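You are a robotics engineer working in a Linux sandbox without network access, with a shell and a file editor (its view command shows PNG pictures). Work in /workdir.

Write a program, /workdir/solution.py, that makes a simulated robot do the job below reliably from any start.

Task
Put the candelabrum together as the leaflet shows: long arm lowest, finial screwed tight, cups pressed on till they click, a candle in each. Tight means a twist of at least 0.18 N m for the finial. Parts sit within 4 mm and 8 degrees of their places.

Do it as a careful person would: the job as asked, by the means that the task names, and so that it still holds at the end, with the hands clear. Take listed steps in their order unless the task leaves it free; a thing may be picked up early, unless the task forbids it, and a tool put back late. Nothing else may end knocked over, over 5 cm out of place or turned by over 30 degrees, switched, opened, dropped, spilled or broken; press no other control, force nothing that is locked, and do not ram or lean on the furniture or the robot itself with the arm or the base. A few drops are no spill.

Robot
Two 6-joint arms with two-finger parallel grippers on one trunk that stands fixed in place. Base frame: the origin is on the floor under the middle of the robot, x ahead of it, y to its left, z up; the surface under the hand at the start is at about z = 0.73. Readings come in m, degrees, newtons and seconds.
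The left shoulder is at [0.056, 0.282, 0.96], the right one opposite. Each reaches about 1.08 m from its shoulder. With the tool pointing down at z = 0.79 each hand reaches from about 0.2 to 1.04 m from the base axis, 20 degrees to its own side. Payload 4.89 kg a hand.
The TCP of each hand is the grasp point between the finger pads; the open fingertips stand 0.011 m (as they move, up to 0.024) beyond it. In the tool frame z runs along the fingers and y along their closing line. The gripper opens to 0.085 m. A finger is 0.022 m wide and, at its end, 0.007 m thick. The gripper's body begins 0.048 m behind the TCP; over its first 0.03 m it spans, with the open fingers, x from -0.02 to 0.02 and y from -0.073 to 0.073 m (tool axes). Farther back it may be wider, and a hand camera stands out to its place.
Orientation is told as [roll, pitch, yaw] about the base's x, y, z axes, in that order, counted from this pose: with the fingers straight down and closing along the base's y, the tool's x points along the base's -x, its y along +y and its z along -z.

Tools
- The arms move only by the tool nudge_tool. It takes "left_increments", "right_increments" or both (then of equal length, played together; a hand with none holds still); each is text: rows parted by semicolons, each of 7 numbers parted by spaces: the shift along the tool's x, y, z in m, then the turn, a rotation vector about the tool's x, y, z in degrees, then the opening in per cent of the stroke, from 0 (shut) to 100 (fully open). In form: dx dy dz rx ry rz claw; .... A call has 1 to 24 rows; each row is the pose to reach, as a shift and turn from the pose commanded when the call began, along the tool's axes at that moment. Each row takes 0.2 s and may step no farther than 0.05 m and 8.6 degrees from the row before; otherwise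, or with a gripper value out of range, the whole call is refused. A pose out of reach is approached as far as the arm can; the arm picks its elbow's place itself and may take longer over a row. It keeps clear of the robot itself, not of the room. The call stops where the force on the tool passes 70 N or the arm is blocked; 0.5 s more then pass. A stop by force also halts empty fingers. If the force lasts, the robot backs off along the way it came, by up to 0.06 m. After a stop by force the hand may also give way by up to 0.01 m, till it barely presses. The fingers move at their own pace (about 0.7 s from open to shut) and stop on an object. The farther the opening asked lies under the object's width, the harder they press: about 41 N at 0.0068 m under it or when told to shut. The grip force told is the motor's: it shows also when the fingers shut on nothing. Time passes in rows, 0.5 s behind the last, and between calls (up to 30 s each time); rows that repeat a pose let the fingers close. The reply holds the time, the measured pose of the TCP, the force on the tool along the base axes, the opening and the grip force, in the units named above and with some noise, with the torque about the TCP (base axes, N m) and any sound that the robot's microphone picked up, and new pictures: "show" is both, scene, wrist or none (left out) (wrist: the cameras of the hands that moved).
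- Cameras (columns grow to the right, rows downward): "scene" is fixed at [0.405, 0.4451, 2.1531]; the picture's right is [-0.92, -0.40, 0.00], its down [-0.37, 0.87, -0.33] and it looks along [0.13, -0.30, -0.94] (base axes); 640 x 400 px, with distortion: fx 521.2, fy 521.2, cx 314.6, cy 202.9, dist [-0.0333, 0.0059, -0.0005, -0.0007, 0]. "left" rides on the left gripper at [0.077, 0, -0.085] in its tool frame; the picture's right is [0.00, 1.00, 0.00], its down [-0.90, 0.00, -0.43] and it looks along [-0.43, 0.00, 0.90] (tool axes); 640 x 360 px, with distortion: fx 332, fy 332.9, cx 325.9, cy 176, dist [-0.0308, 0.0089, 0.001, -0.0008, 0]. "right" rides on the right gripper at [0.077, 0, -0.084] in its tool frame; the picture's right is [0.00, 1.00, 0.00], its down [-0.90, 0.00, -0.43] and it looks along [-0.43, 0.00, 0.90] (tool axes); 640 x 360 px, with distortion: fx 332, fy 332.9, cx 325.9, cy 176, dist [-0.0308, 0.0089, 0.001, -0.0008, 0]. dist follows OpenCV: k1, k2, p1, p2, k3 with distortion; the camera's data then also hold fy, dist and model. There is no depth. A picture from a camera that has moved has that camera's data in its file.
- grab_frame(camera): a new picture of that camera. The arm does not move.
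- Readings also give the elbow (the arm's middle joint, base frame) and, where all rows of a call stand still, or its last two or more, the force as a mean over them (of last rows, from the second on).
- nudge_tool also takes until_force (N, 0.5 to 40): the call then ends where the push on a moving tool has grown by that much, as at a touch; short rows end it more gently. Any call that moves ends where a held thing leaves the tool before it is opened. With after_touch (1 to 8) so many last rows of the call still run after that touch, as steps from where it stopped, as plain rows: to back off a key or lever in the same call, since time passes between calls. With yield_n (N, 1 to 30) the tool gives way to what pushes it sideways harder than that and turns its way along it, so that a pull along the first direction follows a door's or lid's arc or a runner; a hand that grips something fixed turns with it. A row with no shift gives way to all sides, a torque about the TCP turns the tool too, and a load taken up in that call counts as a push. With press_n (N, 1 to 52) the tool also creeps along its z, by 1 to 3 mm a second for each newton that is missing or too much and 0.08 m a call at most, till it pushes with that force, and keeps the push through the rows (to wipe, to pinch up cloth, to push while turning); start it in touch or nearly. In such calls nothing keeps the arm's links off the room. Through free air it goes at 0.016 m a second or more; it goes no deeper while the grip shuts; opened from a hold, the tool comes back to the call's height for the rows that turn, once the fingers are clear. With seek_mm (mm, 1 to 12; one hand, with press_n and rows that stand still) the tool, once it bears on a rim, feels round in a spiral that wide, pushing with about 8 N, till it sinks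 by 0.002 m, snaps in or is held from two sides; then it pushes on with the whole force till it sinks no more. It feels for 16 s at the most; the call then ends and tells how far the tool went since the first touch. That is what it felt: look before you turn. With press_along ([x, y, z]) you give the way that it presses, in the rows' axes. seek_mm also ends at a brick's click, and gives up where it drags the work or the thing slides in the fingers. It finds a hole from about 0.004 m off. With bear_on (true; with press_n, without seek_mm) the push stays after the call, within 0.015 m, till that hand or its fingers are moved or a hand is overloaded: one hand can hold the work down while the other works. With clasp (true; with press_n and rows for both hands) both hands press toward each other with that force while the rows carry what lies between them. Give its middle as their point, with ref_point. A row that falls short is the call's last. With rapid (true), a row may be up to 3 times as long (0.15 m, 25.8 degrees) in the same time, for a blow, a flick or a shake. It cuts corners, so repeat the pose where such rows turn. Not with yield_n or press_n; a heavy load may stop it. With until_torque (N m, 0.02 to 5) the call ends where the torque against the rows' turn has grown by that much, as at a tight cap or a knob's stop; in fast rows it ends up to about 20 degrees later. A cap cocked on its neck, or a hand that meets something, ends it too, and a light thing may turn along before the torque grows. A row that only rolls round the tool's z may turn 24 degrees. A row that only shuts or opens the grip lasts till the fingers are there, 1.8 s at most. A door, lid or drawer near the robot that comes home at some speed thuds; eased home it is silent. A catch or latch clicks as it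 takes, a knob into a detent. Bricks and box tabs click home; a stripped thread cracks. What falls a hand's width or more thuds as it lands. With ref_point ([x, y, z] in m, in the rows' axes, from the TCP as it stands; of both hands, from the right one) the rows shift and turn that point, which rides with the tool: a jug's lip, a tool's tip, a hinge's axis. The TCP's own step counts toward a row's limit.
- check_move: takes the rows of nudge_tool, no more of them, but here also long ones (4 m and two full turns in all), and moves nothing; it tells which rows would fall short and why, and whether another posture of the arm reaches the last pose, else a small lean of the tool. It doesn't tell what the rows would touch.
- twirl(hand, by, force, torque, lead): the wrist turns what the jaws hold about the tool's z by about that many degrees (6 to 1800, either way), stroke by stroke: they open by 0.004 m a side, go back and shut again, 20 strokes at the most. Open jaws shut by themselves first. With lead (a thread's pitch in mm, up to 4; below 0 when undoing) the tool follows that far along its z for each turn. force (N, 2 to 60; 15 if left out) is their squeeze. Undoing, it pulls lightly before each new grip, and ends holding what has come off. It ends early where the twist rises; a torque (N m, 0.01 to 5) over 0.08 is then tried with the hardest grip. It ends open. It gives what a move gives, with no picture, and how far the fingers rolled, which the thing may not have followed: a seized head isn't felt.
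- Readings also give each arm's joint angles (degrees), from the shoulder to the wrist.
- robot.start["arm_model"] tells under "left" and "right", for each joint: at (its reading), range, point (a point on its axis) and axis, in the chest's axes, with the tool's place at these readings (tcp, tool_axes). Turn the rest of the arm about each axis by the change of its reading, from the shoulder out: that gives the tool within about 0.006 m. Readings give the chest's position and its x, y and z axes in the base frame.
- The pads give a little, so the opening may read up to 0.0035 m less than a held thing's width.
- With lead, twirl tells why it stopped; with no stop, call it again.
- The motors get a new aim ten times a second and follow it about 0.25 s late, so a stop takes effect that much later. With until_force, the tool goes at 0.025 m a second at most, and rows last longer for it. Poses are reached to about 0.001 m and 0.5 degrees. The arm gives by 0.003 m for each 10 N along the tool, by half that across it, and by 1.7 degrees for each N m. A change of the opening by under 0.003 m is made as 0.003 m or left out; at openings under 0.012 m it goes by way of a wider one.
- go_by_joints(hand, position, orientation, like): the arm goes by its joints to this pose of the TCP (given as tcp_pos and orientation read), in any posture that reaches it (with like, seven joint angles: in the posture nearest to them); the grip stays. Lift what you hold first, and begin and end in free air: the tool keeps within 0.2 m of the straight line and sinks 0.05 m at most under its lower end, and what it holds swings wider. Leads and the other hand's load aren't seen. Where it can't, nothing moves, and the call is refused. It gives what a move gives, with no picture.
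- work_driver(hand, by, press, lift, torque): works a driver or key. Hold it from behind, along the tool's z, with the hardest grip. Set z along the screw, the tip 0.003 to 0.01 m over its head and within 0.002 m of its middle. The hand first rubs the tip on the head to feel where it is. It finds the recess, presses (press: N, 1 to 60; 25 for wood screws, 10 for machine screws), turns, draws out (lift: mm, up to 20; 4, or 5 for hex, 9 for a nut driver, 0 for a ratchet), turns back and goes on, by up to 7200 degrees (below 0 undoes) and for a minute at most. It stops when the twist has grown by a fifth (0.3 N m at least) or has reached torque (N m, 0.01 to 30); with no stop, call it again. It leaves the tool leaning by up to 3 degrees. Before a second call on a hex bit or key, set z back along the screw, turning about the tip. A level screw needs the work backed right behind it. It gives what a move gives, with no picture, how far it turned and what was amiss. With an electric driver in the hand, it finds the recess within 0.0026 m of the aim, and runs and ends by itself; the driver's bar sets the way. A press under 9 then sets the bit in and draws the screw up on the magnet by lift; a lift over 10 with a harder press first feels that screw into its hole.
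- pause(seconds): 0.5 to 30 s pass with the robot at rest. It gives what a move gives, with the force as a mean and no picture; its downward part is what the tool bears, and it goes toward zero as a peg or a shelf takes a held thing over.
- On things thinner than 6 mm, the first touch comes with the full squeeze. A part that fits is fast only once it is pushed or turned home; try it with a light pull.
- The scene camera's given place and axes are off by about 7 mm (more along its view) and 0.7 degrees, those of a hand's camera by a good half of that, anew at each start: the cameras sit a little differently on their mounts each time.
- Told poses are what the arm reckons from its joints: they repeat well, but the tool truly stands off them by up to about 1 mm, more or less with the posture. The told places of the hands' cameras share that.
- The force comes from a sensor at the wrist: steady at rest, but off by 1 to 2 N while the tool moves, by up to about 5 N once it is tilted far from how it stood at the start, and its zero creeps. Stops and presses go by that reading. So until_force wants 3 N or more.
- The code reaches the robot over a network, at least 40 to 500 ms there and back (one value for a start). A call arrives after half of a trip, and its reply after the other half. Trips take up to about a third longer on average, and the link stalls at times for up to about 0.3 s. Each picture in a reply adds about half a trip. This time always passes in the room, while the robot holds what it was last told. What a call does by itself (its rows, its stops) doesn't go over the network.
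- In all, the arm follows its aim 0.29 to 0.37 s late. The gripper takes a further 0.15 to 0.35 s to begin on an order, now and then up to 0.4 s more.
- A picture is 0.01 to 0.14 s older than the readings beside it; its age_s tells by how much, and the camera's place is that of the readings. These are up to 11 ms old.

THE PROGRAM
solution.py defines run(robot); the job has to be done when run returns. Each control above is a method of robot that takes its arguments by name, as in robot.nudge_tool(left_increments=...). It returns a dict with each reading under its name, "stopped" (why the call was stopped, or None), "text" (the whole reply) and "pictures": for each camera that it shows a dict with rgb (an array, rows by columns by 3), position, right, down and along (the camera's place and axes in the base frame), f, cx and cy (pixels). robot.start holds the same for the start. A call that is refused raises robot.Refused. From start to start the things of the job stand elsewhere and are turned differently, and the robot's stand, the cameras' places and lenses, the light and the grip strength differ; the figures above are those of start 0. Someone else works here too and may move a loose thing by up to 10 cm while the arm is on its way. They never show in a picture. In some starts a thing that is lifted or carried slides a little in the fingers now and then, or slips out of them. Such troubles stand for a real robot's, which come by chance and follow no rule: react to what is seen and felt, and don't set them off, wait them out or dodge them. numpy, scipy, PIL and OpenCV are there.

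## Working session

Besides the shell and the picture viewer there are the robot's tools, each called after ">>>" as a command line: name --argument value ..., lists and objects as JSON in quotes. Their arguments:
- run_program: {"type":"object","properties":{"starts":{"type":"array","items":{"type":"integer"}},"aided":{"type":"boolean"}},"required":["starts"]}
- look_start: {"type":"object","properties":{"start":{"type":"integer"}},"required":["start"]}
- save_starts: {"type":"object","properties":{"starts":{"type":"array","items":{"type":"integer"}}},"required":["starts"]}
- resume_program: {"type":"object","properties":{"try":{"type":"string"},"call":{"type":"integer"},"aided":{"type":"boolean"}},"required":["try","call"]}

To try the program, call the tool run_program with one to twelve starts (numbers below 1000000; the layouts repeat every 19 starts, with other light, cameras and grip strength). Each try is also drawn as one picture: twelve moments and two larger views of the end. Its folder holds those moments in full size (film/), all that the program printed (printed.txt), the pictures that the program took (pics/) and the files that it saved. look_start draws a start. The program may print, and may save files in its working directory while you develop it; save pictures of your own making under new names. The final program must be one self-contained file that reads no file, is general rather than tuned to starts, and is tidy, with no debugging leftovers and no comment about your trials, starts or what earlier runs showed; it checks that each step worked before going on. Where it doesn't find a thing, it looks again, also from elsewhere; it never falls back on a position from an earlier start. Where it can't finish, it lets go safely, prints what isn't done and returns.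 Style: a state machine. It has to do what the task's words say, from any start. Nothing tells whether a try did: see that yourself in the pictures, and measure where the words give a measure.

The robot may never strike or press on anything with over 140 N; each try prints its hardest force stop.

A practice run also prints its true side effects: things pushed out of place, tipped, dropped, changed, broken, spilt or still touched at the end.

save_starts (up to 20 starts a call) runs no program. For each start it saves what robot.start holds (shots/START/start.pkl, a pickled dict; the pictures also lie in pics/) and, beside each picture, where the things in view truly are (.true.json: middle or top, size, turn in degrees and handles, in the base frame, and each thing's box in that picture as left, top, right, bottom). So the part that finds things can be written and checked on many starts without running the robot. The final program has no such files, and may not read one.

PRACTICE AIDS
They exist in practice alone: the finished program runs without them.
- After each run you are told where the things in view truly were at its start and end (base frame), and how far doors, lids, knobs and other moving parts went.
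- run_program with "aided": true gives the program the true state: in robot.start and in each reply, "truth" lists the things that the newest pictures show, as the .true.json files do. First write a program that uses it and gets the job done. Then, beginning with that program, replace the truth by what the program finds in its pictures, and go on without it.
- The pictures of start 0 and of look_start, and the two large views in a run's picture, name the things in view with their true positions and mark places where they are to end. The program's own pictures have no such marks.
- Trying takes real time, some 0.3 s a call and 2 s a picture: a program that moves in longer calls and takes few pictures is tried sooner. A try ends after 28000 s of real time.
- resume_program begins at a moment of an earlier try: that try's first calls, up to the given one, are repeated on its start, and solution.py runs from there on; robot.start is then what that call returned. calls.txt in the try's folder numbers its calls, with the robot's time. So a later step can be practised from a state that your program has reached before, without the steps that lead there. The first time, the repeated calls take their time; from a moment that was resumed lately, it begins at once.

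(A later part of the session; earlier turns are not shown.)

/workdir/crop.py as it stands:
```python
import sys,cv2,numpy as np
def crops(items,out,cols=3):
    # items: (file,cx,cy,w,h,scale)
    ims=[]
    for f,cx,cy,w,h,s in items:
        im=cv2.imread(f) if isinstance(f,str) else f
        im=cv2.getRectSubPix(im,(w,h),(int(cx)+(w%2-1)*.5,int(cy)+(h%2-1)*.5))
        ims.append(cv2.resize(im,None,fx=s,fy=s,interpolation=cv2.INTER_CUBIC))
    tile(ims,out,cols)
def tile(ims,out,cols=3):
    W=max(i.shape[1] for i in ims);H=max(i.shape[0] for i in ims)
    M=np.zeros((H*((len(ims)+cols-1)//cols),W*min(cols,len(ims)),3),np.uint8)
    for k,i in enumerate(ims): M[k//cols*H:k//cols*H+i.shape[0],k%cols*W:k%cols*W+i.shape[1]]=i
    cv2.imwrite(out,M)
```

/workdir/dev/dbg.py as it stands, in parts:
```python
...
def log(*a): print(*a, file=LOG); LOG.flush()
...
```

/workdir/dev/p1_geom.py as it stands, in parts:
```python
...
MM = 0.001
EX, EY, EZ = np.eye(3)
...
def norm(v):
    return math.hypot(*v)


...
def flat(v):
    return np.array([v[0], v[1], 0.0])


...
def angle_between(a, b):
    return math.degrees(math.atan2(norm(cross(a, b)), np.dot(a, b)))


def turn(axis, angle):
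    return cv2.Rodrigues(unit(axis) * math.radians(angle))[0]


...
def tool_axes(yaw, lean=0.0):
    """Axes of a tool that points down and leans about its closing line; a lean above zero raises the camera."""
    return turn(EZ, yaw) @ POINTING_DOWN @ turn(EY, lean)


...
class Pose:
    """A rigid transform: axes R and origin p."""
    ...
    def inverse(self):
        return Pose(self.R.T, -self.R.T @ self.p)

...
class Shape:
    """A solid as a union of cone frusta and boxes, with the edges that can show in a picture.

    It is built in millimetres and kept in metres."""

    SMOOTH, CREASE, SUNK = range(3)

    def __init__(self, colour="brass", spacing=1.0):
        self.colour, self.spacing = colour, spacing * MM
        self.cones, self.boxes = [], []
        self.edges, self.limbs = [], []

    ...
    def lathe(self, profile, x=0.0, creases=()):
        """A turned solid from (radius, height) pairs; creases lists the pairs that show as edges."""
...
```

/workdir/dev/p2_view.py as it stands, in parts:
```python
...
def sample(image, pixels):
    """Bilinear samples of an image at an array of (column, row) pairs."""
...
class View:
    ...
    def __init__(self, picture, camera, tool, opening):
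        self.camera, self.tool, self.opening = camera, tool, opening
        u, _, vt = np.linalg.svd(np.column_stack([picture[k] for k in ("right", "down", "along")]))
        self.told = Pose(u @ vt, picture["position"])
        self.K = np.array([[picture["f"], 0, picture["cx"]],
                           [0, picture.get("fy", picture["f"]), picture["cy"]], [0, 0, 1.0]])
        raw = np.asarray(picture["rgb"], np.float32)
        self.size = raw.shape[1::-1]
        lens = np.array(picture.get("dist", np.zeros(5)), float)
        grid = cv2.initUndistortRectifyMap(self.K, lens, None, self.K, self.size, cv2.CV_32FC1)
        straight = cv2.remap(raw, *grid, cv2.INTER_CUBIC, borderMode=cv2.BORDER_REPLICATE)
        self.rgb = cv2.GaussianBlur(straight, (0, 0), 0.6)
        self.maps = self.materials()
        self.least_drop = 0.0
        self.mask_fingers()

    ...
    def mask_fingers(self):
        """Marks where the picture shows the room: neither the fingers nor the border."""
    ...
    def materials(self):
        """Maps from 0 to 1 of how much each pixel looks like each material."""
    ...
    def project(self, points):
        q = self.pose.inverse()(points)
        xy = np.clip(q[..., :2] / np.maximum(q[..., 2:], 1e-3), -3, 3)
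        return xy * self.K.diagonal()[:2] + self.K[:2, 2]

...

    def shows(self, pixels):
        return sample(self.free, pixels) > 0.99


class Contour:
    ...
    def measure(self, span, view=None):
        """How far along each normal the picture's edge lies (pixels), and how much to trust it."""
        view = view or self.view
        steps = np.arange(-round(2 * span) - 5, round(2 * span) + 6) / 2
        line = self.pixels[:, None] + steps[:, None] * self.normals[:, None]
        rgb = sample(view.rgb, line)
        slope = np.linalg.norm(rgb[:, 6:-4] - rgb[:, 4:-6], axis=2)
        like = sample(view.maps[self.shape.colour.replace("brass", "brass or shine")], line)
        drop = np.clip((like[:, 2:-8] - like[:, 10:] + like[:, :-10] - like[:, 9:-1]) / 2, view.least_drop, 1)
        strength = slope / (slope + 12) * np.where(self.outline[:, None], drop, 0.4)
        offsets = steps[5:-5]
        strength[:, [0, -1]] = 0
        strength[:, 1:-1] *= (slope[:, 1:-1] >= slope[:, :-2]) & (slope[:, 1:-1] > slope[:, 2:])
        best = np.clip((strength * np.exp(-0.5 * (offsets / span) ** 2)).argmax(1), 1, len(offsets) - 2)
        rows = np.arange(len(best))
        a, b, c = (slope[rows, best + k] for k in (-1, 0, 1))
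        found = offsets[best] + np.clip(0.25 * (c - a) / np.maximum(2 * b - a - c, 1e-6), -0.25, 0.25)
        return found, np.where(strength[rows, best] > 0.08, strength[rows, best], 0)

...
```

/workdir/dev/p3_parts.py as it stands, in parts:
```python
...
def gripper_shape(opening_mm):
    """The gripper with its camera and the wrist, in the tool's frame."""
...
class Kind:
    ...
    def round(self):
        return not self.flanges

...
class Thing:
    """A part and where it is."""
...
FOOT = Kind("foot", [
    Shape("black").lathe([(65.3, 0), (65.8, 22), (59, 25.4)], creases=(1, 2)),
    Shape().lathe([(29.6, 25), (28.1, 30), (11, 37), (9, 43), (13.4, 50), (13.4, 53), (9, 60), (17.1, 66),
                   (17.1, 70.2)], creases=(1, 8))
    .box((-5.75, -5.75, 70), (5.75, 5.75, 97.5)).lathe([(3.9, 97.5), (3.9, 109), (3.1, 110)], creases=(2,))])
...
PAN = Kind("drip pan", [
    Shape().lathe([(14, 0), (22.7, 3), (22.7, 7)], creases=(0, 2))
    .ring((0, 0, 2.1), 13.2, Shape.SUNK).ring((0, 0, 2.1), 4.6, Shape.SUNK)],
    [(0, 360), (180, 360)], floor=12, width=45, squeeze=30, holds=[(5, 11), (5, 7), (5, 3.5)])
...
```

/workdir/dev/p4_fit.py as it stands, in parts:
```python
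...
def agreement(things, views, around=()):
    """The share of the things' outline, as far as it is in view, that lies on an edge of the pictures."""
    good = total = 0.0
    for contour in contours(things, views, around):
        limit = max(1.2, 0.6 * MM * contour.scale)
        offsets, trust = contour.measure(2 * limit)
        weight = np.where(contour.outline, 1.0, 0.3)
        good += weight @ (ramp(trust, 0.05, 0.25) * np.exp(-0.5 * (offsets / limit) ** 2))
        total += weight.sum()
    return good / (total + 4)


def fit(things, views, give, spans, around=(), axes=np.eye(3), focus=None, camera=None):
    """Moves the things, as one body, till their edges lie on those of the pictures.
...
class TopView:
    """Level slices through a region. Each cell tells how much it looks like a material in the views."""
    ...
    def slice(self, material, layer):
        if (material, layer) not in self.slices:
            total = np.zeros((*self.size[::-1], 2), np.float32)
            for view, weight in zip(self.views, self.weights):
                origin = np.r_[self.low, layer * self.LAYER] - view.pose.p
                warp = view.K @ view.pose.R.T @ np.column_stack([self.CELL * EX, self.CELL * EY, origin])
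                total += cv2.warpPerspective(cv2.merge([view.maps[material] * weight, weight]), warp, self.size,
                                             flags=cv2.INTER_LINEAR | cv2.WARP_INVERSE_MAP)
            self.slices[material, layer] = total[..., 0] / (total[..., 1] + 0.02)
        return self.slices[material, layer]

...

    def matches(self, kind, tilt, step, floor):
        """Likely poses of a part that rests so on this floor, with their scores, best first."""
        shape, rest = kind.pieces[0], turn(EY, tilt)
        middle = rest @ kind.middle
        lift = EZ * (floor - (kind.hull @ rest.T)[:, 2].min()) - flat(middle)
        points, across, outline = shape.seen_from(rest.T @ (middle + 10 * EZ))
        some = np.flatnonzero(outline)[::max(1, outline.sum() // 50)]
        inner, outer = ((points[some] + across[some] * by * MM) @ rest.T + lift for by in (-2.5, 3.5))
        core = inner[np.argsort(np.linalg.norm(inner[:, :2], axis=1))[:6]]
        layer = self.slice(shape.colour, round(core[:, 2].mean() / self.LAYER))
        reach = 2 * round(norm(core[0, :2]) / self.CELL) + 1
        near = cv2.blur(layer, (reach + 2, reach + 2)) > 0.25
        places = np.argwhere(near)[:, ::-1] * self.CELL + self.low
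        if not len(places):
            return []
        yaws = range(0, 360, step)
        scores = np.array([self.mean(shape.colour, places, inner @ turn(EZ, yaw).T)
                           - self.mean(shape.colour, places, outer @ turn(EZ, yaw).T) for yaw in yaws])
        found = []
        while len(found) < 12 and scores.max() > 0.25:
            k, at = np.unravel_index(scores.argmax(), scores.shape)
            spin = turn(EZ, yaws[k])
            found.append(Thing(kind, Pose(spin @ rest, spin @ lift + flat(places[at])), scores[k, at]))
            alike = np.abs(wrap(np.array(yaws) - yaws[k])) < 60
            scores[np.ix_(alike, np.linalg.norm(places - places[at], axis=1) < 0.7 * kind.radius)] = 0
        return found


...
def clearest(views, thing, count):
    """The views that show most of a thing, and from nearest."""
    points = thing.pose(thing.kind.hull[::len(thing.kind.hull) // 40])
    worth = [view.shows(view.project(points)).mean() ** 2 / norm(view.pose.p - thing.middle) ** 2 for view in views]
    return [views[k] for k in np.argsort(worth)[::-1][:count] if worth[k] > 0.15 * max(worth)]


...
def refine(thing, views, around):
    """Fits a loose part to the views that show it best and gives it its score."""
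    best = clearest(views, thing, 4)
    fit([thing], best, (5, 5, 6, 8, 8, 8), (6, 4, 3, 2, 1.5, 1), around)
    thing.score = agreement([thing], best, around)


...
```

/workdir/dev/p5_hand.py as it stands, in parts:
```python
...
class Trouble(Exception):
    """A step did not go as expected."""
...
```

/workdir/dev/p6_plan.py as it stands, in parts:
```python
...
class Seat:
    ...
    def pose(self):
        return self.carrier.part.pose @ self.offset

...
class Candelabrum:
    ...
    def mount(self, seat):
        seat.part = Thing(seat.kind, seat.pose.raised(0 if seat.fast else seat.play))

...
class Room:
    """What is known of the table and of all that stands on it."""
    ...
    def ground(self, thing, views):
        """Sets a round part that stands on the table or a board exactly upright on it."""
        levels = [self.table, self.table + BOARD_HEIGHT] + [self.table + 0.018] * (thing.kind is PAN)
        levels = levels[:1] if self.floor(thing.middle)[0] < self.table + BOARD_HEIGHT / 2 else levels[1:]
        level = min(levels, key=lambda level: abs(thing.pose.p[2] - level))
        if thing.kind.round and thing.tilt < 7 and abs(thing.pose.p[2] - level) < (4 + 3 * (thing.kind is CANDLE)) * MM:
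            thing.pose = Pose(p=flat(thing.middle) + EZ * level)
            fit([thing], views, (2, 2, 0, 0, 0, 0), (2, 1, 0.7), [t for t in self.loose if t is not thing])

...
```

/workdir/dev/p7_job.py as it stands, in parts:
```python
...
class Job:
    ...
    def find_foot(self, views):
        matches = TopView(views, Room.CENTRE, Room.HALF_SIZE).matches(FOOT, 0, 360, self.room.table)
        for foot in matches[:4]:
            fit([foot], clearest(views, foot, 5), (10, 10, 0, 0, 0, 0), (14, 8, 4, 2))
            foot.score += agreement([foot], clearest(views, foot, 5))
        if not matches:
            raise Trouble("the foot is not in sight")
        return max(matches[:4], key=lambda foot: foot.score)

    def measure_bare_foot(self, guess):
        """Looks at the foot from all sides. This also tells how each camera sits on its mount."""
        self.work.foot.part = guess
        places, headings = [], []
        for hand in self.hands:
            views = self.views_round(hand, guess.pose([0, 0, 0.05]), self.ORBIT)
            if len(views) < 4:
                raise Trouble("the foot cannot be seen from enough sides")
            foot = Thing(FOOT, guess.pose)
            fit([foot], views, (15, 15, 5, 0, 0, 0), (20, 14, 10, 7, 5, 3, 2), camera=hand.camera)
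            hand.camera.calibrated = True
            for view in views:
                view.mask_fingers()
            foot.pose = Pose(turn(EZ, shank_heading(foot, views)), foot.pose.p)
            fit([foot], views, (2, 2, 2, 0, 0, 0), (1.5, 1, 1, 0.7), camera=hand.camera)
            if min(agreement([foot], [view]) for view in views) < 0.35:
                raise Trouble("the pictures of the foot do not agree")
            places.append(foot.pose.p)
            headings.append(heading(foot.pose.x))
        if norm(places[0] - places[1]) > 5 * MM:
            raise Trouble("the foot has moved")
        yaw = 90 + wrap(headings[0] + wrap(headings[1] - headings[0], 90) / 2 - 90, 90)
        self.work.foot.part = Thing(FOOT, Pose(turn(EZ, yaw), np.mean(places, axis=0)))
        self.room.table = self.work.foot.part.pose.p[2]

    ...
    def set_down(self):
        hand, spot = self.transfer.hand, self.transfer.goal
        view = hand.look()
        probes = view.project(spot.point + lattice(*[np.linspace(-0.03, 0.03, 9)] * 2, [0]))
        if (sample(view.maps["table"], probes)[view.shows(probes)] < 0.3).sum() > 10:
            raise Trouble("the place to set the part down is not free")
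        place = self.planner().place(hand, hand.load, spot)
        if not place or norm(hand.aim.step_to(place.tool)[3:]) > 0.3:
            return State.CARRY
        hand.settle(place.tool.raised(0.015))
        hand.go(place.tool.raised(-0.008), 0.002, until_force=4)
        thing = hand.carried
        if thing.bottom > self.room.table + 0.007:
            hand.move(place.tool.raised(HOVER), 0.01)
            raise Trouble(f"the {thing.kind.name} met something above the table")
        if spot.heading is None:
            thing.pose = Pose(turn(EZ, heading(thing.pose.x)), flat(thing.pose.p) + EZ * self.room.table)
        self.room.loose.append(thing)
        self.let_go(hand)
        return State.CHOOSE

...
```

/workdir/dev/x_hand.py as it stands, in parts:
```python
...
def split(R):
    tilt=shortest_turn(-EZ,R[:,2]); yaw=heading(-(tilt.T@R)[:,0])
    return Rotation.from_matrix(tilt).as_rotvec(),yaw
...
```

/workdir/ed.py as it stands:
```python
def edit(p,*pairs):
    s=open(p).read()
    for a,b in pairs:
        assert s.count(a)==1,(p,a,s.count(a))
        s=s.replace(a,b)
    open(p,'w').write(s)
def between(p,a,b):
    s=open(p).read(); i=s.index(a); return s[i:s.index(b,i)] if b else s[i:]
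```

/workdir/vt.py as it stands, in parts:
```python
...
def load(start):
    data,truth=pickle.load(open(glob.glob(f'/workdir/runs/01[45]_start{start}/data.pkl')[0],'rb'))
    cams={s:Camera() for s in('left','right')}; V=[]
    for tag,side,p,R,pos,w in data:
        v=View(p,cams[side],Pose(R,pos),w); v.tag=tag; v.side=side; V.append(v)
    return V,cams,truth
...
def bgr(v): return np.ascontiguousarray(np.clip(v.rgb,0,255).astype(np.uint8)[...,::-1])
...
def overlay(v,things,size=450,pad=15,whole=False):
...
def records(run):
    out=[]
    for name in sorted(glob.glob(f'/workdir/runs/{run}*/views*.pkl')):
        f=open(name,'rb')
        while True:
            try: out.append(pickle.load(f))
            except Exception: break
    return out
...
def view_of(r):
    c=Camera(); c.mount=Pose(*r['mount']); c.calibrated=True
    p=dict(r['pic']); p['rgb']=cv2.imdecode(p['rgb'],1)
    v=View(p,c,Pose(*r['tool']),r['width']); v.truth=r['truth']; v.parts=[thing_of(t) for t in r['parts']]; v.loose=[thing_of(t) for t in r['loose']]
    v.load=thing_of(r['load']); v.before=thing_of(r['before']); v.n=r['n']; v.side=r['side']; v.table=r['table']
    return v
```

```bash
cd /workdir && python - <<'E'
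from ed import *
edit('dev/p2_view.py',
('        self.maps = self.materials()\n','        self.maps = {name: np.round(255 * like).astype(np.uint8) for name, like in self.materials().items()}\n'),
('''    def shows(self, pixels):
''','''    def likeness(self, material, pixels):
        return sample(self.maps[material], pixels) / 255

    def shows(self, pixels):
'''),
('sample(view.maps[self.shape.colour.replace("brass", "brass or shine")], line)','view.likeness(self.shape.colour.replace("brass", "brass or shine"), line)'))
edit('dev/p4_fit.py',
('total[..., 0] / (total[..., 1] + 0.02)','total[..., 0] / (total[..., 1] + 0.02) / 255'),
('''    def matches(self, kind''','''    def ring_means(self, material, height, inner, outer):
        """The mean over a level ring of these radii (mm) round each cell."""
        steps = np.arange(-outer, outer + 1, self.CELL / MM)
        radii = np.hypot(*np.meshgrid(steps, steps))
        ring = ((inner <= radii) & (radii <= outer)).astype(np.float32)
        return cv2.filter2D(self.slice(material, round(height / self.LAYER)), -1, ring / ring.sum())

    def foot(self, table):
        """Where a brass stem stands on a black disc with lighter ground all round; or None."""
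        disc = self.ring_means("black", table + 0.024, 36, 58) - self.ring_means("black", table + 0.012, 76, 90)
        scores = np.minimum(2 * disc, self.ring_means("brass", table + 0.032, 0, 26)) + disc
        cell = np.array(np.unravel_index(scores.argmax(), scores.shape))[::-1]
        place = Pose(p=np.r_[self.low + cell * self.CELL, table])
        return Thing(FOOT, place, scores.max()) if scores.max() > 0.35 else None

    def matches(self, kind'''))
edit('dev/p7_job.py',
('(sample(view.maps["table"], probes)[view.shows(probes)] < 0.3)','(view.likeness("table", probes)[view.shows(probes)] < 0.3)'),
(between('dev/p7_job.py','        matches = TopView(views, Room.CENTRE','    def measure_bare_foot'),
'''        foot = TopView(views, Room.CENTRE, Room.HALF_SIZE).foot(self.room.table)
        if not foot:
            raise Trouble("the foot is not in sight")
        fit([foot], clearest(views, foot, 5), (10, 10, 0, 0, 0, 0), (8, 4, 2))
        return foot

'''))
E
cat > a4.py <<'E'
from vt import *
def test(tag,V,truth):
    top=TopView(V,Room.CENTRE,Room.HALF_SIZE); table=.73
    f=top.foot(.73); c=[t for t in truth if 'foot' in t['name']][0]['centre']
    disc = top.ring_means("black", table + 0.024, 36, 58) - top.ring_means("black", table + 0.012, 76, 90)
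    s = np.minimum(2 * disc, top.ring_means("brass", table + 0.032, 0, 26)) + disc
    cell=np.round((np.array(c[:2])-top.low)/top.CELL).astype(int); cv2.circle(s,tuple(int(x) for x in cell),40,0,-1)
    e=(f.middle-c)*1000; fit([f], clearest(V, f, 5), (10, 10, 0, 0, 0, 0), (8, 4, 2))
    print(tag,'%.2f next %.2f'%(f.score,s.max()),e[:2].round(),((f.middle-c)*1000)[:2].round(),flush=True)
for d in sorted(glob.glob('runs/019_*')):
    R=records(d[5:])
    idx=[k for k,r in enumerate(R) if r['state']=='SURVEY' and abs(r['tool'][1][2]-1.04)<.003 and abs(r['tool'][0][2,2]+1)<.002]
    groups=[]
    for k in idx:
        if groups and k==groups[-1][-1]+1 and not (R[k]['side']=='right' and R[k-1]['side']=='left'): groups[-1].append(k)
        else: groups.append([k])
    for g in [g for g in groups if len(g)>12][:3]:
        V=[view_of(R[k]) for k in g]
        for v in V:
            if norm(v.camera.mount.p)==0: v.camera.calibrated=False; v.mask_fingers()
        test('%s v%d parts %d'%(d[9:],g[0],len(V[0].parts)),V,V[-1].truth)
E
OMP_NUM_THREADS=1 timeout 550 python a4.py
```

```text
start200 v0 parts 0 1.66 next 0.90 [-3. -3.] [ 1. -4.]
start200 v180 parts 12 1.53 next 0.64 [-3. -3.] [-1. -1.]
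start200 v205 parts 12 1.52 next 0.77 [-5. -3.] [-1. -1.]
start201 v0 parts 0 1.38 next 0.79 [-6. -1.] [-7. -2.]
start201 v18 parts 0 1.39 next 0.80 [-4. -1.] [-5. -1.]
start201 v45 parts 1 1.34 next 0.91 [-4.  3.] [-3.  5.]
start202 v0 parts 0 1.58 next 0.82 [-9. -1.] [-4.  1.]
start203 v0 parts 0 1.49 next 0.83 [-7. -1.] [-5.  1.]
start203 v91 parts 7 1.57 next 0.69 [-5.  1.] [-0.  1.]
start204 v0 parts 0 1.63 next 0.85 [-6.  4.] [-2.  3.]
start205 v0 parts 0 1.64 next 0.94 [-4. -1.] [ 1. -2.]
start205 v90 parts 6 1.58 next 0.79 [-4. -1.] [ 0. -1.]
start205 v121 parts 6 1.56 next 0.89 [-4. -1.] [ 0. -1.]
start206 v0 parts 0 1.51 next 1.04 [-5.  1.] [-2. -1.]
start206 v18 parts 1 1.52 next 0.86 [-5.  1.] [-2. -1.]
start206 v45 parts 1 1.37 next 0.86 [5. 1.] [8. 3.]
start207 v0 parts 0 1.61 next 0.87 [-5. -5.] [-2. -4.]
start207 v150 parts 12 1.56 next 0.57 [-7.  1.] [-1.  0.]
start207 v176 parts 12 1.53 next 0.89 [-5.  0.] [-1. -1.]
start208 v0 parts 0 1.59 next 0.87 [-5.  4.] [-0.  2.]
start208 v89 parts 7 1.63 next 0.67 [-3.  0.] [-0. -0.]
start208 v122 parts 8 1.51 next 0.85 [-3.  2.] [-0.  0.]
start209 v0 parts 0 1.48 next 0.91 [-1.  0.] [4. 1.]
start210 v0 parts 0 1.57 next 0.85 [-11.  -1.] [-7. -3.]
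start210 v151 parts 11 1.57 next 0.73 [-6. -0.] [-1. -0.]
start210 v177 parts 11 1.49 next 0.76 [-8. -0.] [-2.  0.]
start211 v0 parts 0 1.64 next 0.81 [-5. -4.] [-1. -3.]
start211 v100 parts 5 1.61 next 0.77 [-5. -0.] [-0. -1.]
start211 v166 parts 7 1.54 next 0.69 [-5. -2.] [-0. -1.]
```

```bash
cd /workdir && python - <<'E'
from ed import *
edit('dev/p4_fit.py',
('''        disc = self.ring_means("black", table + 0.024, 36, 58) - self.ring_means("black", table + 0.012, 76, 90)
''','''        disc = (self.ring_means("black", table + 0.024, 36, 58) - self.ring_means("felt", table + 0.008, 36, 58)
                - self.ring_means("black", table + 0.012, 76, 90))
'''),('scores.max() > 0.35 else None','scores.max() > 0.6 else None'))
E
grep -h "seen drip pan" runs/019_*/log.txt | awk '{print}' | cut -c1-120 | grep "tilt 17" ; grep -n "seen drip pan.*tilt 17" runs/019_*/log.txt | cut -d' ' -f1-5
cat > a5.py <<'E'
from vt import *
import re
ims=[]
for d in sorted(glob.glob('runs/019_*')):
    L=[l for l in open(d+'/log.txt') if 'seen drip pan' in l and 'tilt 17' in l]
    if not L: continue
    R=records(d[5:]); l=L[0]; n=int(l.split()[0][1:]); c=np.array([float(x) for x in re.search(r'\[(.*?)\]',l)[1].split()])/1000
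    for k in (n-1,n):
        v=view_of(R[k]); u=v.project(c)
        ims.append(cv2.resize(cv2.getRectSubPix(bgr(v),(140,140),tuple(u)),None,fx=3,fy=3,interpolation=cv2.INTER_CUBIC))
tile(ims,'v/a.png',4)
E
OMP_NUM_THREADS=1 python a5.py
```

```text
   v83 seen drip pan 0.82 [530.9 216.9 754.6] tilt 176 err [0.9 -0.1 3.6] tilt 176/0 -> err [0.9 -0.1 3.6] tilt 176/0
   v80 seen drip pan 0.84 [514.8 219.3 754.4] tilt 175 err [0.8 -1.7 3.4] tilt 175/0 -> err [0.8 -1.7 3.4] tilt 175/0
   v82 seen drip pan 0.83 [502.1 284.0 754.5] tilt 176 err [1.1 -1.0 3.5] tilt 176/0 -> err [1.1 -1.0 3.5] tilt 176/0
   v115 seen drip pan 0.83 [515.0 219.6 754.7] tilt 175 err [1.0 -1.4 3.7] tilt 175/0 -> err [1.0 -1.4 3.7] tilt 175/0
   v117 seen drip pan 0.81 [502.2 284.2 754.8] tilt 176 err [1.2 -0.8 3.8] tilt 176/0 -> err [1.2 -0.8 3.8] tilt 176/0
   v141 seen drip pan 0.82 [514.9 219.2 754.3] tilt 176 err [0.9 -1.8 3.3] tilt 176/0 -> err [0.9 -1.8 3.3] tilt 176/0
   v143 seen drip pan 0.82 [502.2 284.2 754.6] tilt 175 err [1.2 -0.8 3.6] tilt 175/0 -> err [1.2 -0.8 3.6] tilt 175/0
   v169 seen drip pan 0.82 [514.9 219.5 754.5] tilt 175 err [0.9 -1.5 3.5] tilt 175/0 -> err [0.9 -1.5 3.5] tilt 175/0
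   v171 seen drip pan 0.81 [502.0 284.2 754.7] tilt 176 err [1.0 -0.8 3.7] tilt 176/0 -> err [1.0 -0.8 3.7] tilt 176/0
   v88 seen drip pan 0.86 [544.9 244.3 755.1] tilt 175 err [0.9 0.3 4.1] tilt 175/0 -> err [0.9 0.3 4.1] tilt 175/0
   v88 seen drip pan 0.86 [532.3 175.3 755.0] tilt 175 err [0.3 -1.7 4.0] tilt 175/0 -> err [0.3 -1.7 4.0] tilt 175/0
   v90 seen drip pan 0.86 [526.0 240.9 755.0] tilt 176 err [1.0 -1.1 4.0] tilt 176/0 -> err [1.0 -1.1 4.0] tilt 176/0
   v92 seen drip pan 0.80 [519.7 306.8 756.0] tilt 175 err [0.7 -1.2 5.0] tilt 175/0 -> err [0.7 -1.2 5.0] tilt 175/0
   v132 seen drip pan 0.84 [526.0 241.3 755.4] tilt 175 err [1.0 -0.7 4.4] tilt 175/0 -> err [1.0 -0.7 4.4] tilt 175/0
   v134 seen drip pan 0.83 [519.4 307.1 755.8] tilt 175 err [0.4 -0.9 4.8] tilt 175/0 -> err [0.4 -0.9 4.8] tilt 175/0
   v158 seen drip pan 0.86 [525.9 241.1 755.0] tilt 176 err [0.9 -0.9 4.0] tilt 176/0 -> err [0.9 -0.9 4.0] tilt 176/0
   v191 seen drip pan 0.83 [526.2 241.2 755.7] tilt 175 err [1.2 -0.8 4.7] tilt 175/0 -> err [1.2 -0.8 4.7] tilt 175/0
   v217 seen drip pan 0.85 [525.9 241.6 755.9] tilt 175 err [0.9 -0.4 4.9] tilt 175/0 -> err [0.9 -0.4 4.9] tilt 175/0
   v241 seen drip pan 0.86 [526.2 241.4 755.5] tilt 176 err [1.2 -0.6 4.5] tilt 176/0 -> err [1.2 -0.6 4.5] tilt 176/0
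runs/019_start203/log.txt:98:   v83 seen
runs/019_start205/log.txt:90:   v80 seen
runs/019_start205/log.txt:93:   v82 seen
runs/019_start205/log.txt:127:   v115 seen
runs/019_start205/log.txt:130:   v117 seen
runs/019_start205/log.txt:150:   v141 seen
runs/019_start205/log.txt:153:   v143 seen
runs/019_start205/log.txt:173:   v169 seen
runs/019_start205/log.txt:176:   v171 seen
runs/019_start208/log.txt:107:   v88 seen
runs/019_start211/log.txt:102:   v88 seen
runs/019_start211/log.txt:105:   v90 seen
runs/019_start211/log.txt:108:   v92 seen
runs/019_start211/log.txt:157:   v132 seen
runs/019_start211/log.txt:160:   v134 seen
runs/019_start211/log.txt:180:   v158 seen
runs/019_start211/log.txt:215:   v191 seen
runs/019_start211/log.txt:235:   v217 seen
runs/019_start211/log.txt:255:   v241 seen
```

View /workdir/v/a.png

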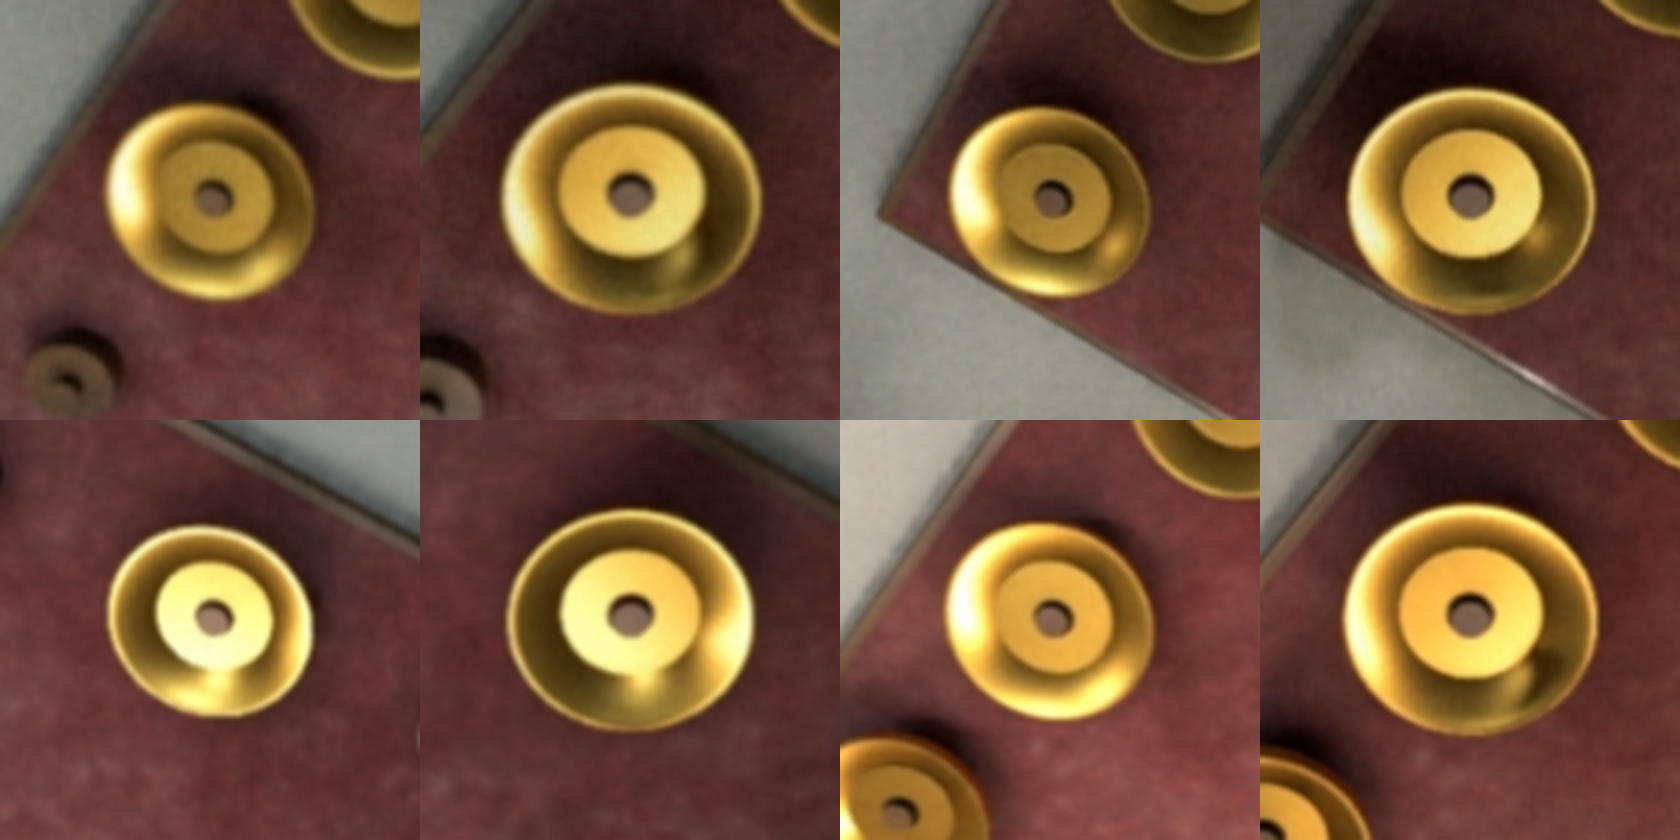

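```bash
cd /workdir && cat > a5.py <<'E'
from vt import *
R=records('019_start202')
ims=[];got=[]
for r in R:
    if r['n']<36: continue
    for t in r['truth']:
        if t['name']!='drip pan' or t['tilt']>1: continue
        c=np.array(t['centre']); cam=np.array(r['pic']['position']); d=c-cam
        got.append((angle_between(-d,EZ),norm(d),r['n'],c,t))
print(got[0][4])
sel=[]
for lo,hi in ((0,15),(15,25),(25,35),(35,42),(42,48),(48,54),(54,60),(60,80)):
    for g in sorted([g for g in got if lo<=g[0]<hi],key=lambda g:g[1]):
        v=view_of(R[g[2]]); u=v.project(g[3])
        if 60<u[0]<580 and 40<u[1]<300 and v.shows(u[None])[0] and not v.load:
            th=Thing(PAN,Pose(p=g[3]-EZ*.0035)); fit([th],[v],(1,1,0,0,0,0),(1.5,1)); print(g[:3],(th.middle-g[3])*1000)
            ims.append(overlay(v,[th],450,8)); break
tile(ims,'v/a.png',4)
E
OMP_NUM_THREADS=1 python a5.py
```

```text
{'name': 'drip pan', 'centre': [0.597, 0.345, 0.751], 'size': [0.045, 0.045, 0.007], 'yaw': -88.0, 'tilt': 0, 'foot_top_z': [0.748, 0.755]}
(8.526811813145606, 0.2148751032576832, 82) [ 0.86  -0.186  0.   ]
(17.773013968091618, 0.17610491191332509, 83) [ 1.732 -0.26   0.   ]
(25.043206425600818, 0.18410822903933444, 81) [0.801 1.336 0.   ]
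(38.034541848578975, 0.2216750324235907, 76) [-0.478  1.016  0.   ]
(47.28308278836498, 0.1882435125044154, 96) [-0.091  1.315  0.   ]
(50.30800191969164, 0.22359302314696677, 81) [ 0.31  -0.156  0.   ]
(77.22617741145172, 0.48574658001884075, 55) [-0.077  0.121  0.   ]
```

View /workdir/v/a.png

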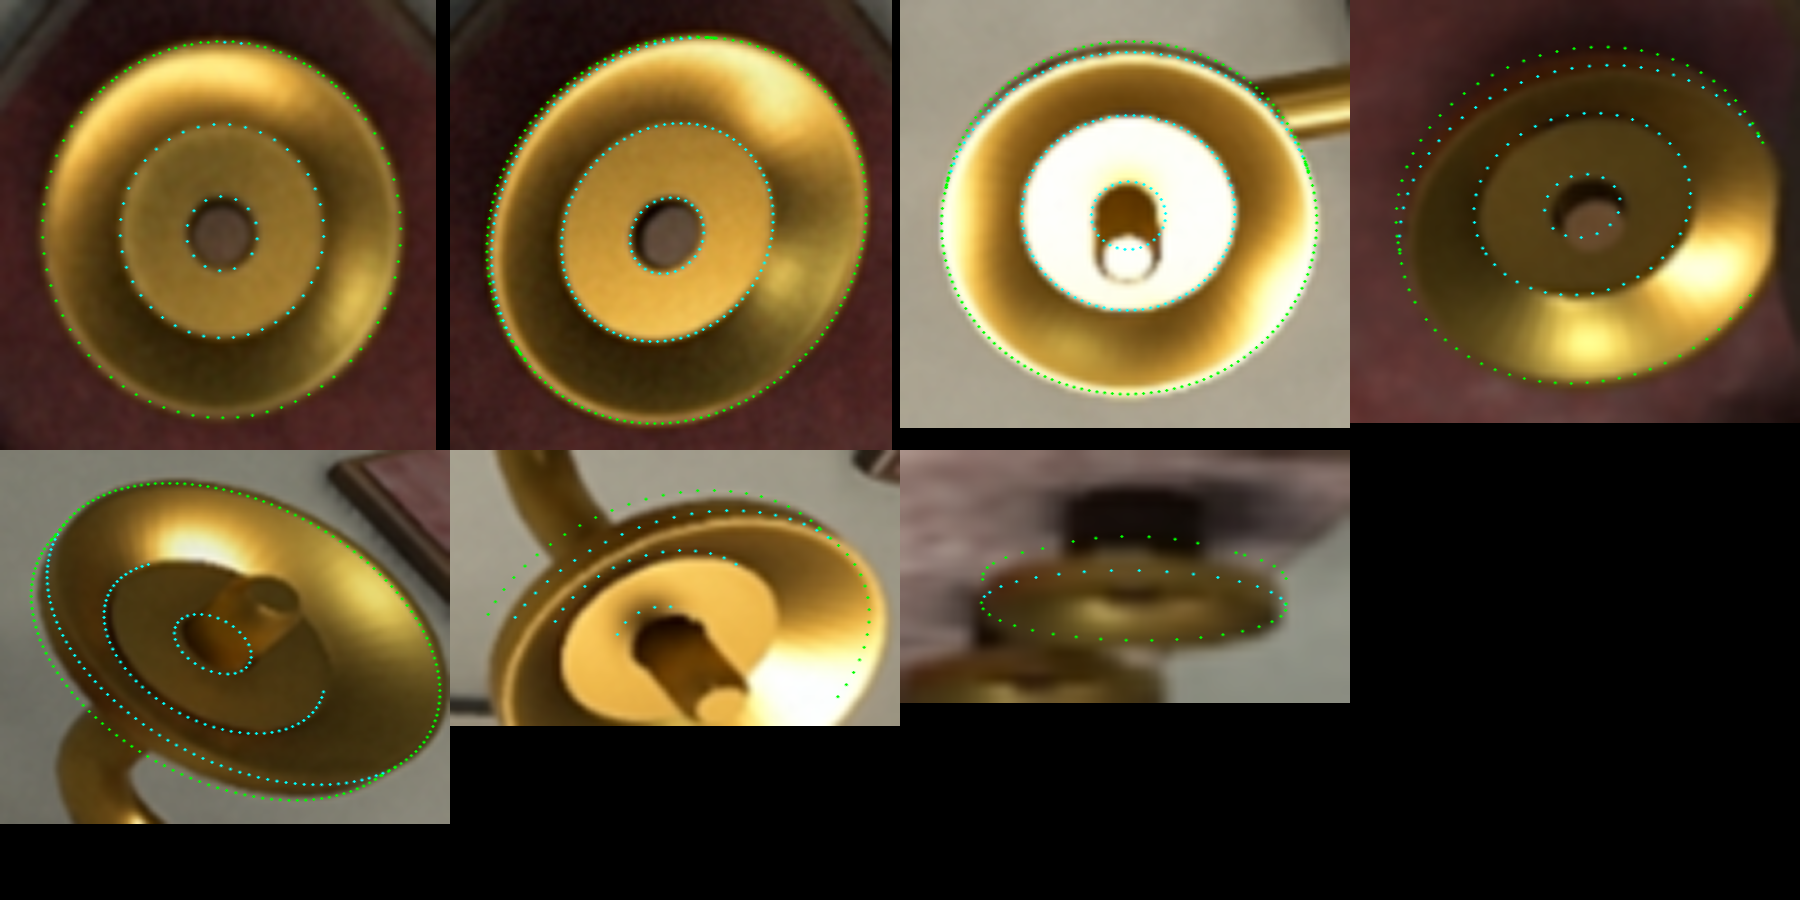

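```bash
cd /workdir && python - <<'E'
from ed import *
edit('dev/p1_geom.py',
('''    It is built in millimetres and kept in metres."""''','''    It is built in millimetres and kept in metres. Detail is how much its inner edges count beside its outline."""'''),
('''colour="brass", spacing=1.0):
        self.colour, self.spacing = colour, spacing * MM''','''colour="brass", spacing=1.0, detail=0.3):
        self.colour, self.spacing, self.detail = colour, spacing * MM, detail'''))
edit('dev/p3_parts.py',
('''    Shape().lathe([(14, 0), (22.7, 3), (22.7, 7)], creases=(0, 2))
''','''    Shape(detail=1.3).lathe([(14, 0), (22.7, 3), (22.7, 7)], creases=(0, 2)).ring((0, 0, 0), 4.6)
'''))
edit('dev/p4_fit.py',('np.where(contour.outline, 1.0, 0.3)','np.where(contour.outline, 1.0, contour.shape.detail)'))
E
cat > a5.py <<'E'
from vt import *
import re
for d in sorted(glob.glob('runs/019_*')):
    L=[l for l in open(d+'/log.txt') if 'seen drip pan' in l][:4]
    R=records(d[5:]); out=[]
    for l in L:
        n=int(l.split()[0][1:]); c=np.array([float(x) for x in re.search(r'\[(.*?)\]',l)[1].split()])/1000
        V=[view_of(R[k]) for k in (n-1,n)]
        c=np.array(min((t['centre'] for t in V[1].truth if t['name']=='drip pan'),key=lambda p:norm(p-c)))
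        up=Thing(PAN,Pose(p=c-EZ*.0035)); refine(up,V,[])
        best=0
        for dz in (-.003,0,.004,.008):
            dn=Thing(PAN,Pose(turn(EY,180),c+EZ*(.0035+dz))); refine(dn,V,[]); best=max(best,dn.score)
        out.append('%.2f/%.2f t%.0f'%(up.score,best,up.tilt))
    print(d[9:],out,flush=True)
E
OMP_NUM_THREADS=1 python a5.py; ls runs | grep 112; grep -n "drip pan.*tilt 17\|thud\|slipped" runs/01[6-8]_start112/log.txt | head
```

```text
start200 ['0.85/0.63 t4', '0.85/0.58 t6', '0.86/0.61 t6', '0.90/0.63 t1']
start201 []
start202 ['0.90/0.64 t1', '0.88/0.60 t6', '0.87/0.62 t1', '0.89/0.63 t1']
start203 ['0.84/0.56 t1', '0.87/0.55 t6', '0.86/0.63 t1', '0.85/0.60 t1']
start204 []
start205 ['0.83/0.59 t7', '0.88/0.64 t1', '0.86/0.67 t1', '0.85/0.59 t6']
start206 []
start207 ['0.88/0.61 t0', '0.87/0.60 t1', '0.89/0.61 t1', '0.87/0.59 t2']
start208 ['0.86/0.59 t2', '0.89/0.62 t5', '0.85/0.60 t3', '0.89/0.64 t0']
start209 []
start210 ['0.87/0.59 t1', '0.84/0.57 t1', '0.83/0.53 t6', '0.88/0.58 t1']
start211 ['0.88/0.65 t0', '0.88/0.64 t1', '0.87/0.59 t0', '0.77/0.55 t5']
015_start112
016_start112
157:   >> #1234 nudge_tool ['heard: thud', 'stopped in row 4 (left hand): the held thing left the tool; the commanded pose is now the measured one']
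158:!! TROUBLE #1234 v114 CARRY the drip pan slipped out of the left hand
```

```bash
cd /workdir && sed -i 's/if thing.kind.round and thing.tilt < 7 and/if thing.kind.round and thing.tilt < 12 and/' dev/p6_plan.py; sed -n 44,70p runs/019_start206/log.txt | cut -c1-200; echo; grep -n -B14 -A6 "#842" runs/019_start203/log.txt | cut -c1-200 | head -40
```

```text
PLAN finial tilt 118 right cost 27.0 [556.5 -243.8 759.1] yaw 149 lean 12 -> ('[620.0 -380.0 730.3]', 180)
APPROACH #400 t=715 cpu=104
   v99 seen finial 0.81 [564.2 -247.1 738.8] tilt 112 err [0.2 0.9 -1.2] tilt 112/113 -> err [0.2 0.9 -1.2] tilt 112/113
   v100 load same 0.00 score 0.86 moved [0.0 0.5 -1.1] 0.1 deg err [-0.3 0.6 -0.2] tilt 112/113
CARRY #425 t=769 cpu=106
   v101 load same 0.91 score 0.86 moved [0.0 0.0 0.0] 0.0 deg err [-1.2 0.1 -0.8] tilt 112/113
!! TROUBLE #427 v102 CARRY the finial cannot be put there as it now lies in the fingers
RECOVER #427 t=771 cpu=106
!! TROUBLE #427 v102 RECOVER there is no place to put the finial down
RECOVER #427 t=771 cpu=106
!! TROUBLE #427 v102 RECOVER there is no place to put the finial down
RECOVER #427 t=771 cpu=106
!! TROUBLE #427 v102 RECOVER there is no place to put the finial down
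RECOVER #427 t=771 cpu=106
!! TROUBLE #427 v102 RECOVER there is no place to put the finial down
FINISH #427 t=771 cpu=106
   NO touch above goal -0.5 lat [-0.5 -0.3] [0.1, 0.0, -2.2]

182-INSERT #801 t=1512 cpu=157
183-   v143 load same 0.96 score 0.91 moved [0.0 0.0 0.0] 0.0 deg err [-0.3 1.3 1.9] tilt 0/0
184-   v143 follow 0.81 moved [0.2 0.3 -0.2] err [0.0 1.3 0.7] tilt 0/0 yaw 0.1  yaw -0.2 0 yaw 0.4
185-   v144 load same 0.92 score 0.91 moved [0.0 0.0 0.0] 0.0 deg err [0.2 1.3 2.0] tilt 0/0
186-   v144 follow 0.78 moved [0.1 -0.1 0.1] err [0.1 1.2 0.8] tilt 0/0 yaw 0.2  yaw -0.1 0 yaw 0.4
187-   touch above goal 6.2 lat [-0.4 0.3] [-0.6, -0.6, 1.7]
188-   v145 follow 0.81 moved [-0.2 0.1 0.1] err [-0.0 1.3 0.9] tilt 0/0 yaw 0.3  yaw -0.0 0 yaw 0.4
189-   shows cup on 0.88 err [-0.5 1.2 1.4] tilt 0/0
190-PLAN cup tilt 91 right cost 19.4 [673.5 -355.6 764.3] yaw -81 lean 0 -> ('[680.0 -540.0 730.3]', 270)
191-APPROACH #818 t=1535 cpu=166
192-   v147 seen cup 0.68 [672.4 -347.9 750.7] tilt 85 err [0.4 -0.9 -1.3] tilt 85/90 -> err [0.4 -0.9 -1.3] tilt 85/90
193-   v148 load same 0.00 score 0.74 moved [1.5 0.2 -2.9] 5.2 deg err [1.2 -0.0 1.4] tilt 90/90
194-CARRY #840 t=1587 cpu=168
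195-   v149 load same 1.00 score 0.74 moved [0.0 0.0 0.0] 0.0 deg err [1.0 0.2 1.0] tilt 90/90
196:!! TROUBLE #842 v150 CARRY the cup cannot be put there as it now lies in the fingers
197:RECOVER #842 t=1588 cpu=168
198:!! TROUBLE #842 v150 RECOVER there is no place to put the cup down
199:RECOVER #842 t=1588 cpu=168
200:!! TROUBLE #842 v150 RECOVER there is no place to put the cup down
201:RECOVER #842 t=1588 cpu=168
202:!! TROUBLE #842 v150 RECOVER there is no place to put the cup down
203:RECOVER #842 t=1588 cpu=168
204:!! TROUBLE #842 v150 RECOVER there is no place to put the cup down
205:FINISH #842 t=1588 cpu=168
206-   touch above goal 8.4 lat [0.3 -0.1] [0.0, 0.2, 2.0]
```

```bash
cd /workdir && cat t14.py | head -40; cat > a6.py <<'E'
from vt import *
for run,n in (('019_start206',101),('019_start203',149)):
    v=view_of(records(run)[n]); load=Thing(v.load.kind,v.tool.inverse()@v.load.pose)
    ideal = math.degrees(math.atan2(load.pose.z[0], -load.pose.z[2])); ideal -= math.copysign(90, ideal)
    resting = Thing(load.kind, Pose(tool_axes(0, ideal)) @ load.pose)
    tool = Pose(tool_axes(0, ideal), -flat(resting.middle) - EZ * resting.bottom)
    print(run,ideal,load.pose.p,[tool(gripper_shape(w).hull)[:,2].min() for w in (28,40)])
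E
OMP_NUM_THREADS=1 python a6.py
```

```text
from vt import *
class FL: readings={'chest position':[0,0,.96],**{s+'_orientation':[0,0,0] for s in('left','right')},'left_tcp_pos':[.42,.55,1.08],'right_tcp_pos':[.42,-.55,1.08],'left_grip_width':.085,'right_grip_width':.085}
def desc(tool): return '%s yaw %.0f lean %.0f'%(tool.p,heading(tool.y)-90,math.degrees(math.asin(tool.x[2])))
def world(s):
    f=f'/tmp/world{s}.pkl'; room=Room()
    if not os.path.exists(f):
        V,cams,truth,foot=loadcal(s); sv=[v for v in V if v.tag=='survey']
        foot.pose=Pose(turn(EZ,90+wrap(heading(foot.pose.x)-90,90)),foot.pose.p)
        top=TopView(sv,room.CENTRE,room.HALF_SIZE); room.chart(top)
        found=detect(top,.73,room.on_table,[foot])
        print(s,[(t.kind.name,round(t.score,2),versus(t,truth)[1]) for t in found if not versus(t,truth)[0] or t.score<.55],len(found))
        pickle.dump((room.maps,leaflet_points(sv,.73),(foot.pose.R,foot.pose.p),[(t.kind.name,t.pose.R,t.pose.p,t.score) for t in found]),open(f,'wb'))
    room.maps,room.leaflet,fp,L=pickle.load(open(f,'rb')); K={k.name:k for k in LOOSE_KINDS}
    room.candelabrum.foot.part=Thing(FOOT,Pose(*fp)); room.loose=[Thing(K[n],Pose(R,p),sc) for n,R,p,sc in L]
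    room.props=[Thing(PROPS[t.kind],t.pose) for t in room.loose if t.kind in PROPS]
    return room
if __name__=='__main__':
  verbose='-v' in sys.argv
  for s in map(int,[a for a in sys.argv[1:] if a!='-v']):
    room=world(s); hands=[Hand(FL,x) for x in('left','right')]; C=room.candelabrum; T0=time.time(); line=[]
    for stage in C.stages:
        for seat in sorted(stage,key=lambda s:-s.pose.p[0]):
            while not seat.part:
                t0=time.time(); things=sorted([t for t in room.loose if t.kind is seat.kind],key=lambda t:(not t.upright,-t.score))
                tr=min(filter(None,(Planner(room,hands,t).transfer(t,seat) for t in things if t.upright)),key=cost_of,default=None) or next(filter(None,(Planner(room,hands,t).staging(t,seat) for t in things)),None)
                if not tr: print('NO PLAN',seat.kind.name,[(t.middle,t.tilt) for t in things]); C.mount(seat); break
                thing=tr.thing; P=Planner(room,hands,thing); spot=tr.goal if tr.goal is not seat else None
                h=tr.hand; load=Thing(thing.kind,tr.pick.inverse()@thing.pose)
                place=P.place(h,load,tr.goal)
                h.load=None; FL.readings[h.side+'_grip_width']=tr.opening; r1=Planner(room,hands).route(h,tr.pick.raised(HOVER))
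                h.aim=tr.pick.raised(HOVER); h.load=load; FL.readings[h.side+'_grip_width']=thing.kind.width; r2=P.route(h,place.tool.raised(HOVER)); h.aim=place.tool.raised(HOVER)
                if verbose and (spot or tr.cost>4): print(seat.kind.name,'tilt %.0f'%thing.tilt,h.side,'cost %.1f'%tr.cost,desc(tr.pick),'->',spot and spot.heading,desc(place.tool),'%.1fs'%(time.time()-t0))
                line.append('%s%s%s:%.0f%s'%(seat.kind.name[:2],h.side[0].upper(),'' if not spot else 'lu'[spot.heading is None],tr.cost,'' if r1 and r2 else ' NOROUTE%d%d'%(not r1,not r2)))
                if spot:
                    thing.pose=place.tool@load.pose
                    if spot.heading is None: thing.pose=Pose(p=spot.point)
                else: room.loose.remove(thing); C.mount(seat)
    print(s,'%.0fs'%(time.time()-T0),' '.join(line))
019_start206 39.585349140355845 [-0.011  0.     0.006] [np.float64(0.000929611159428391), np.float64(0.0019095510625589396)]
019_start203 -6.362783629401591 [0.029 0.    0.007] [np.float64(-0.0001777445794940262), np.float64(0.0010859554954008276)]
```

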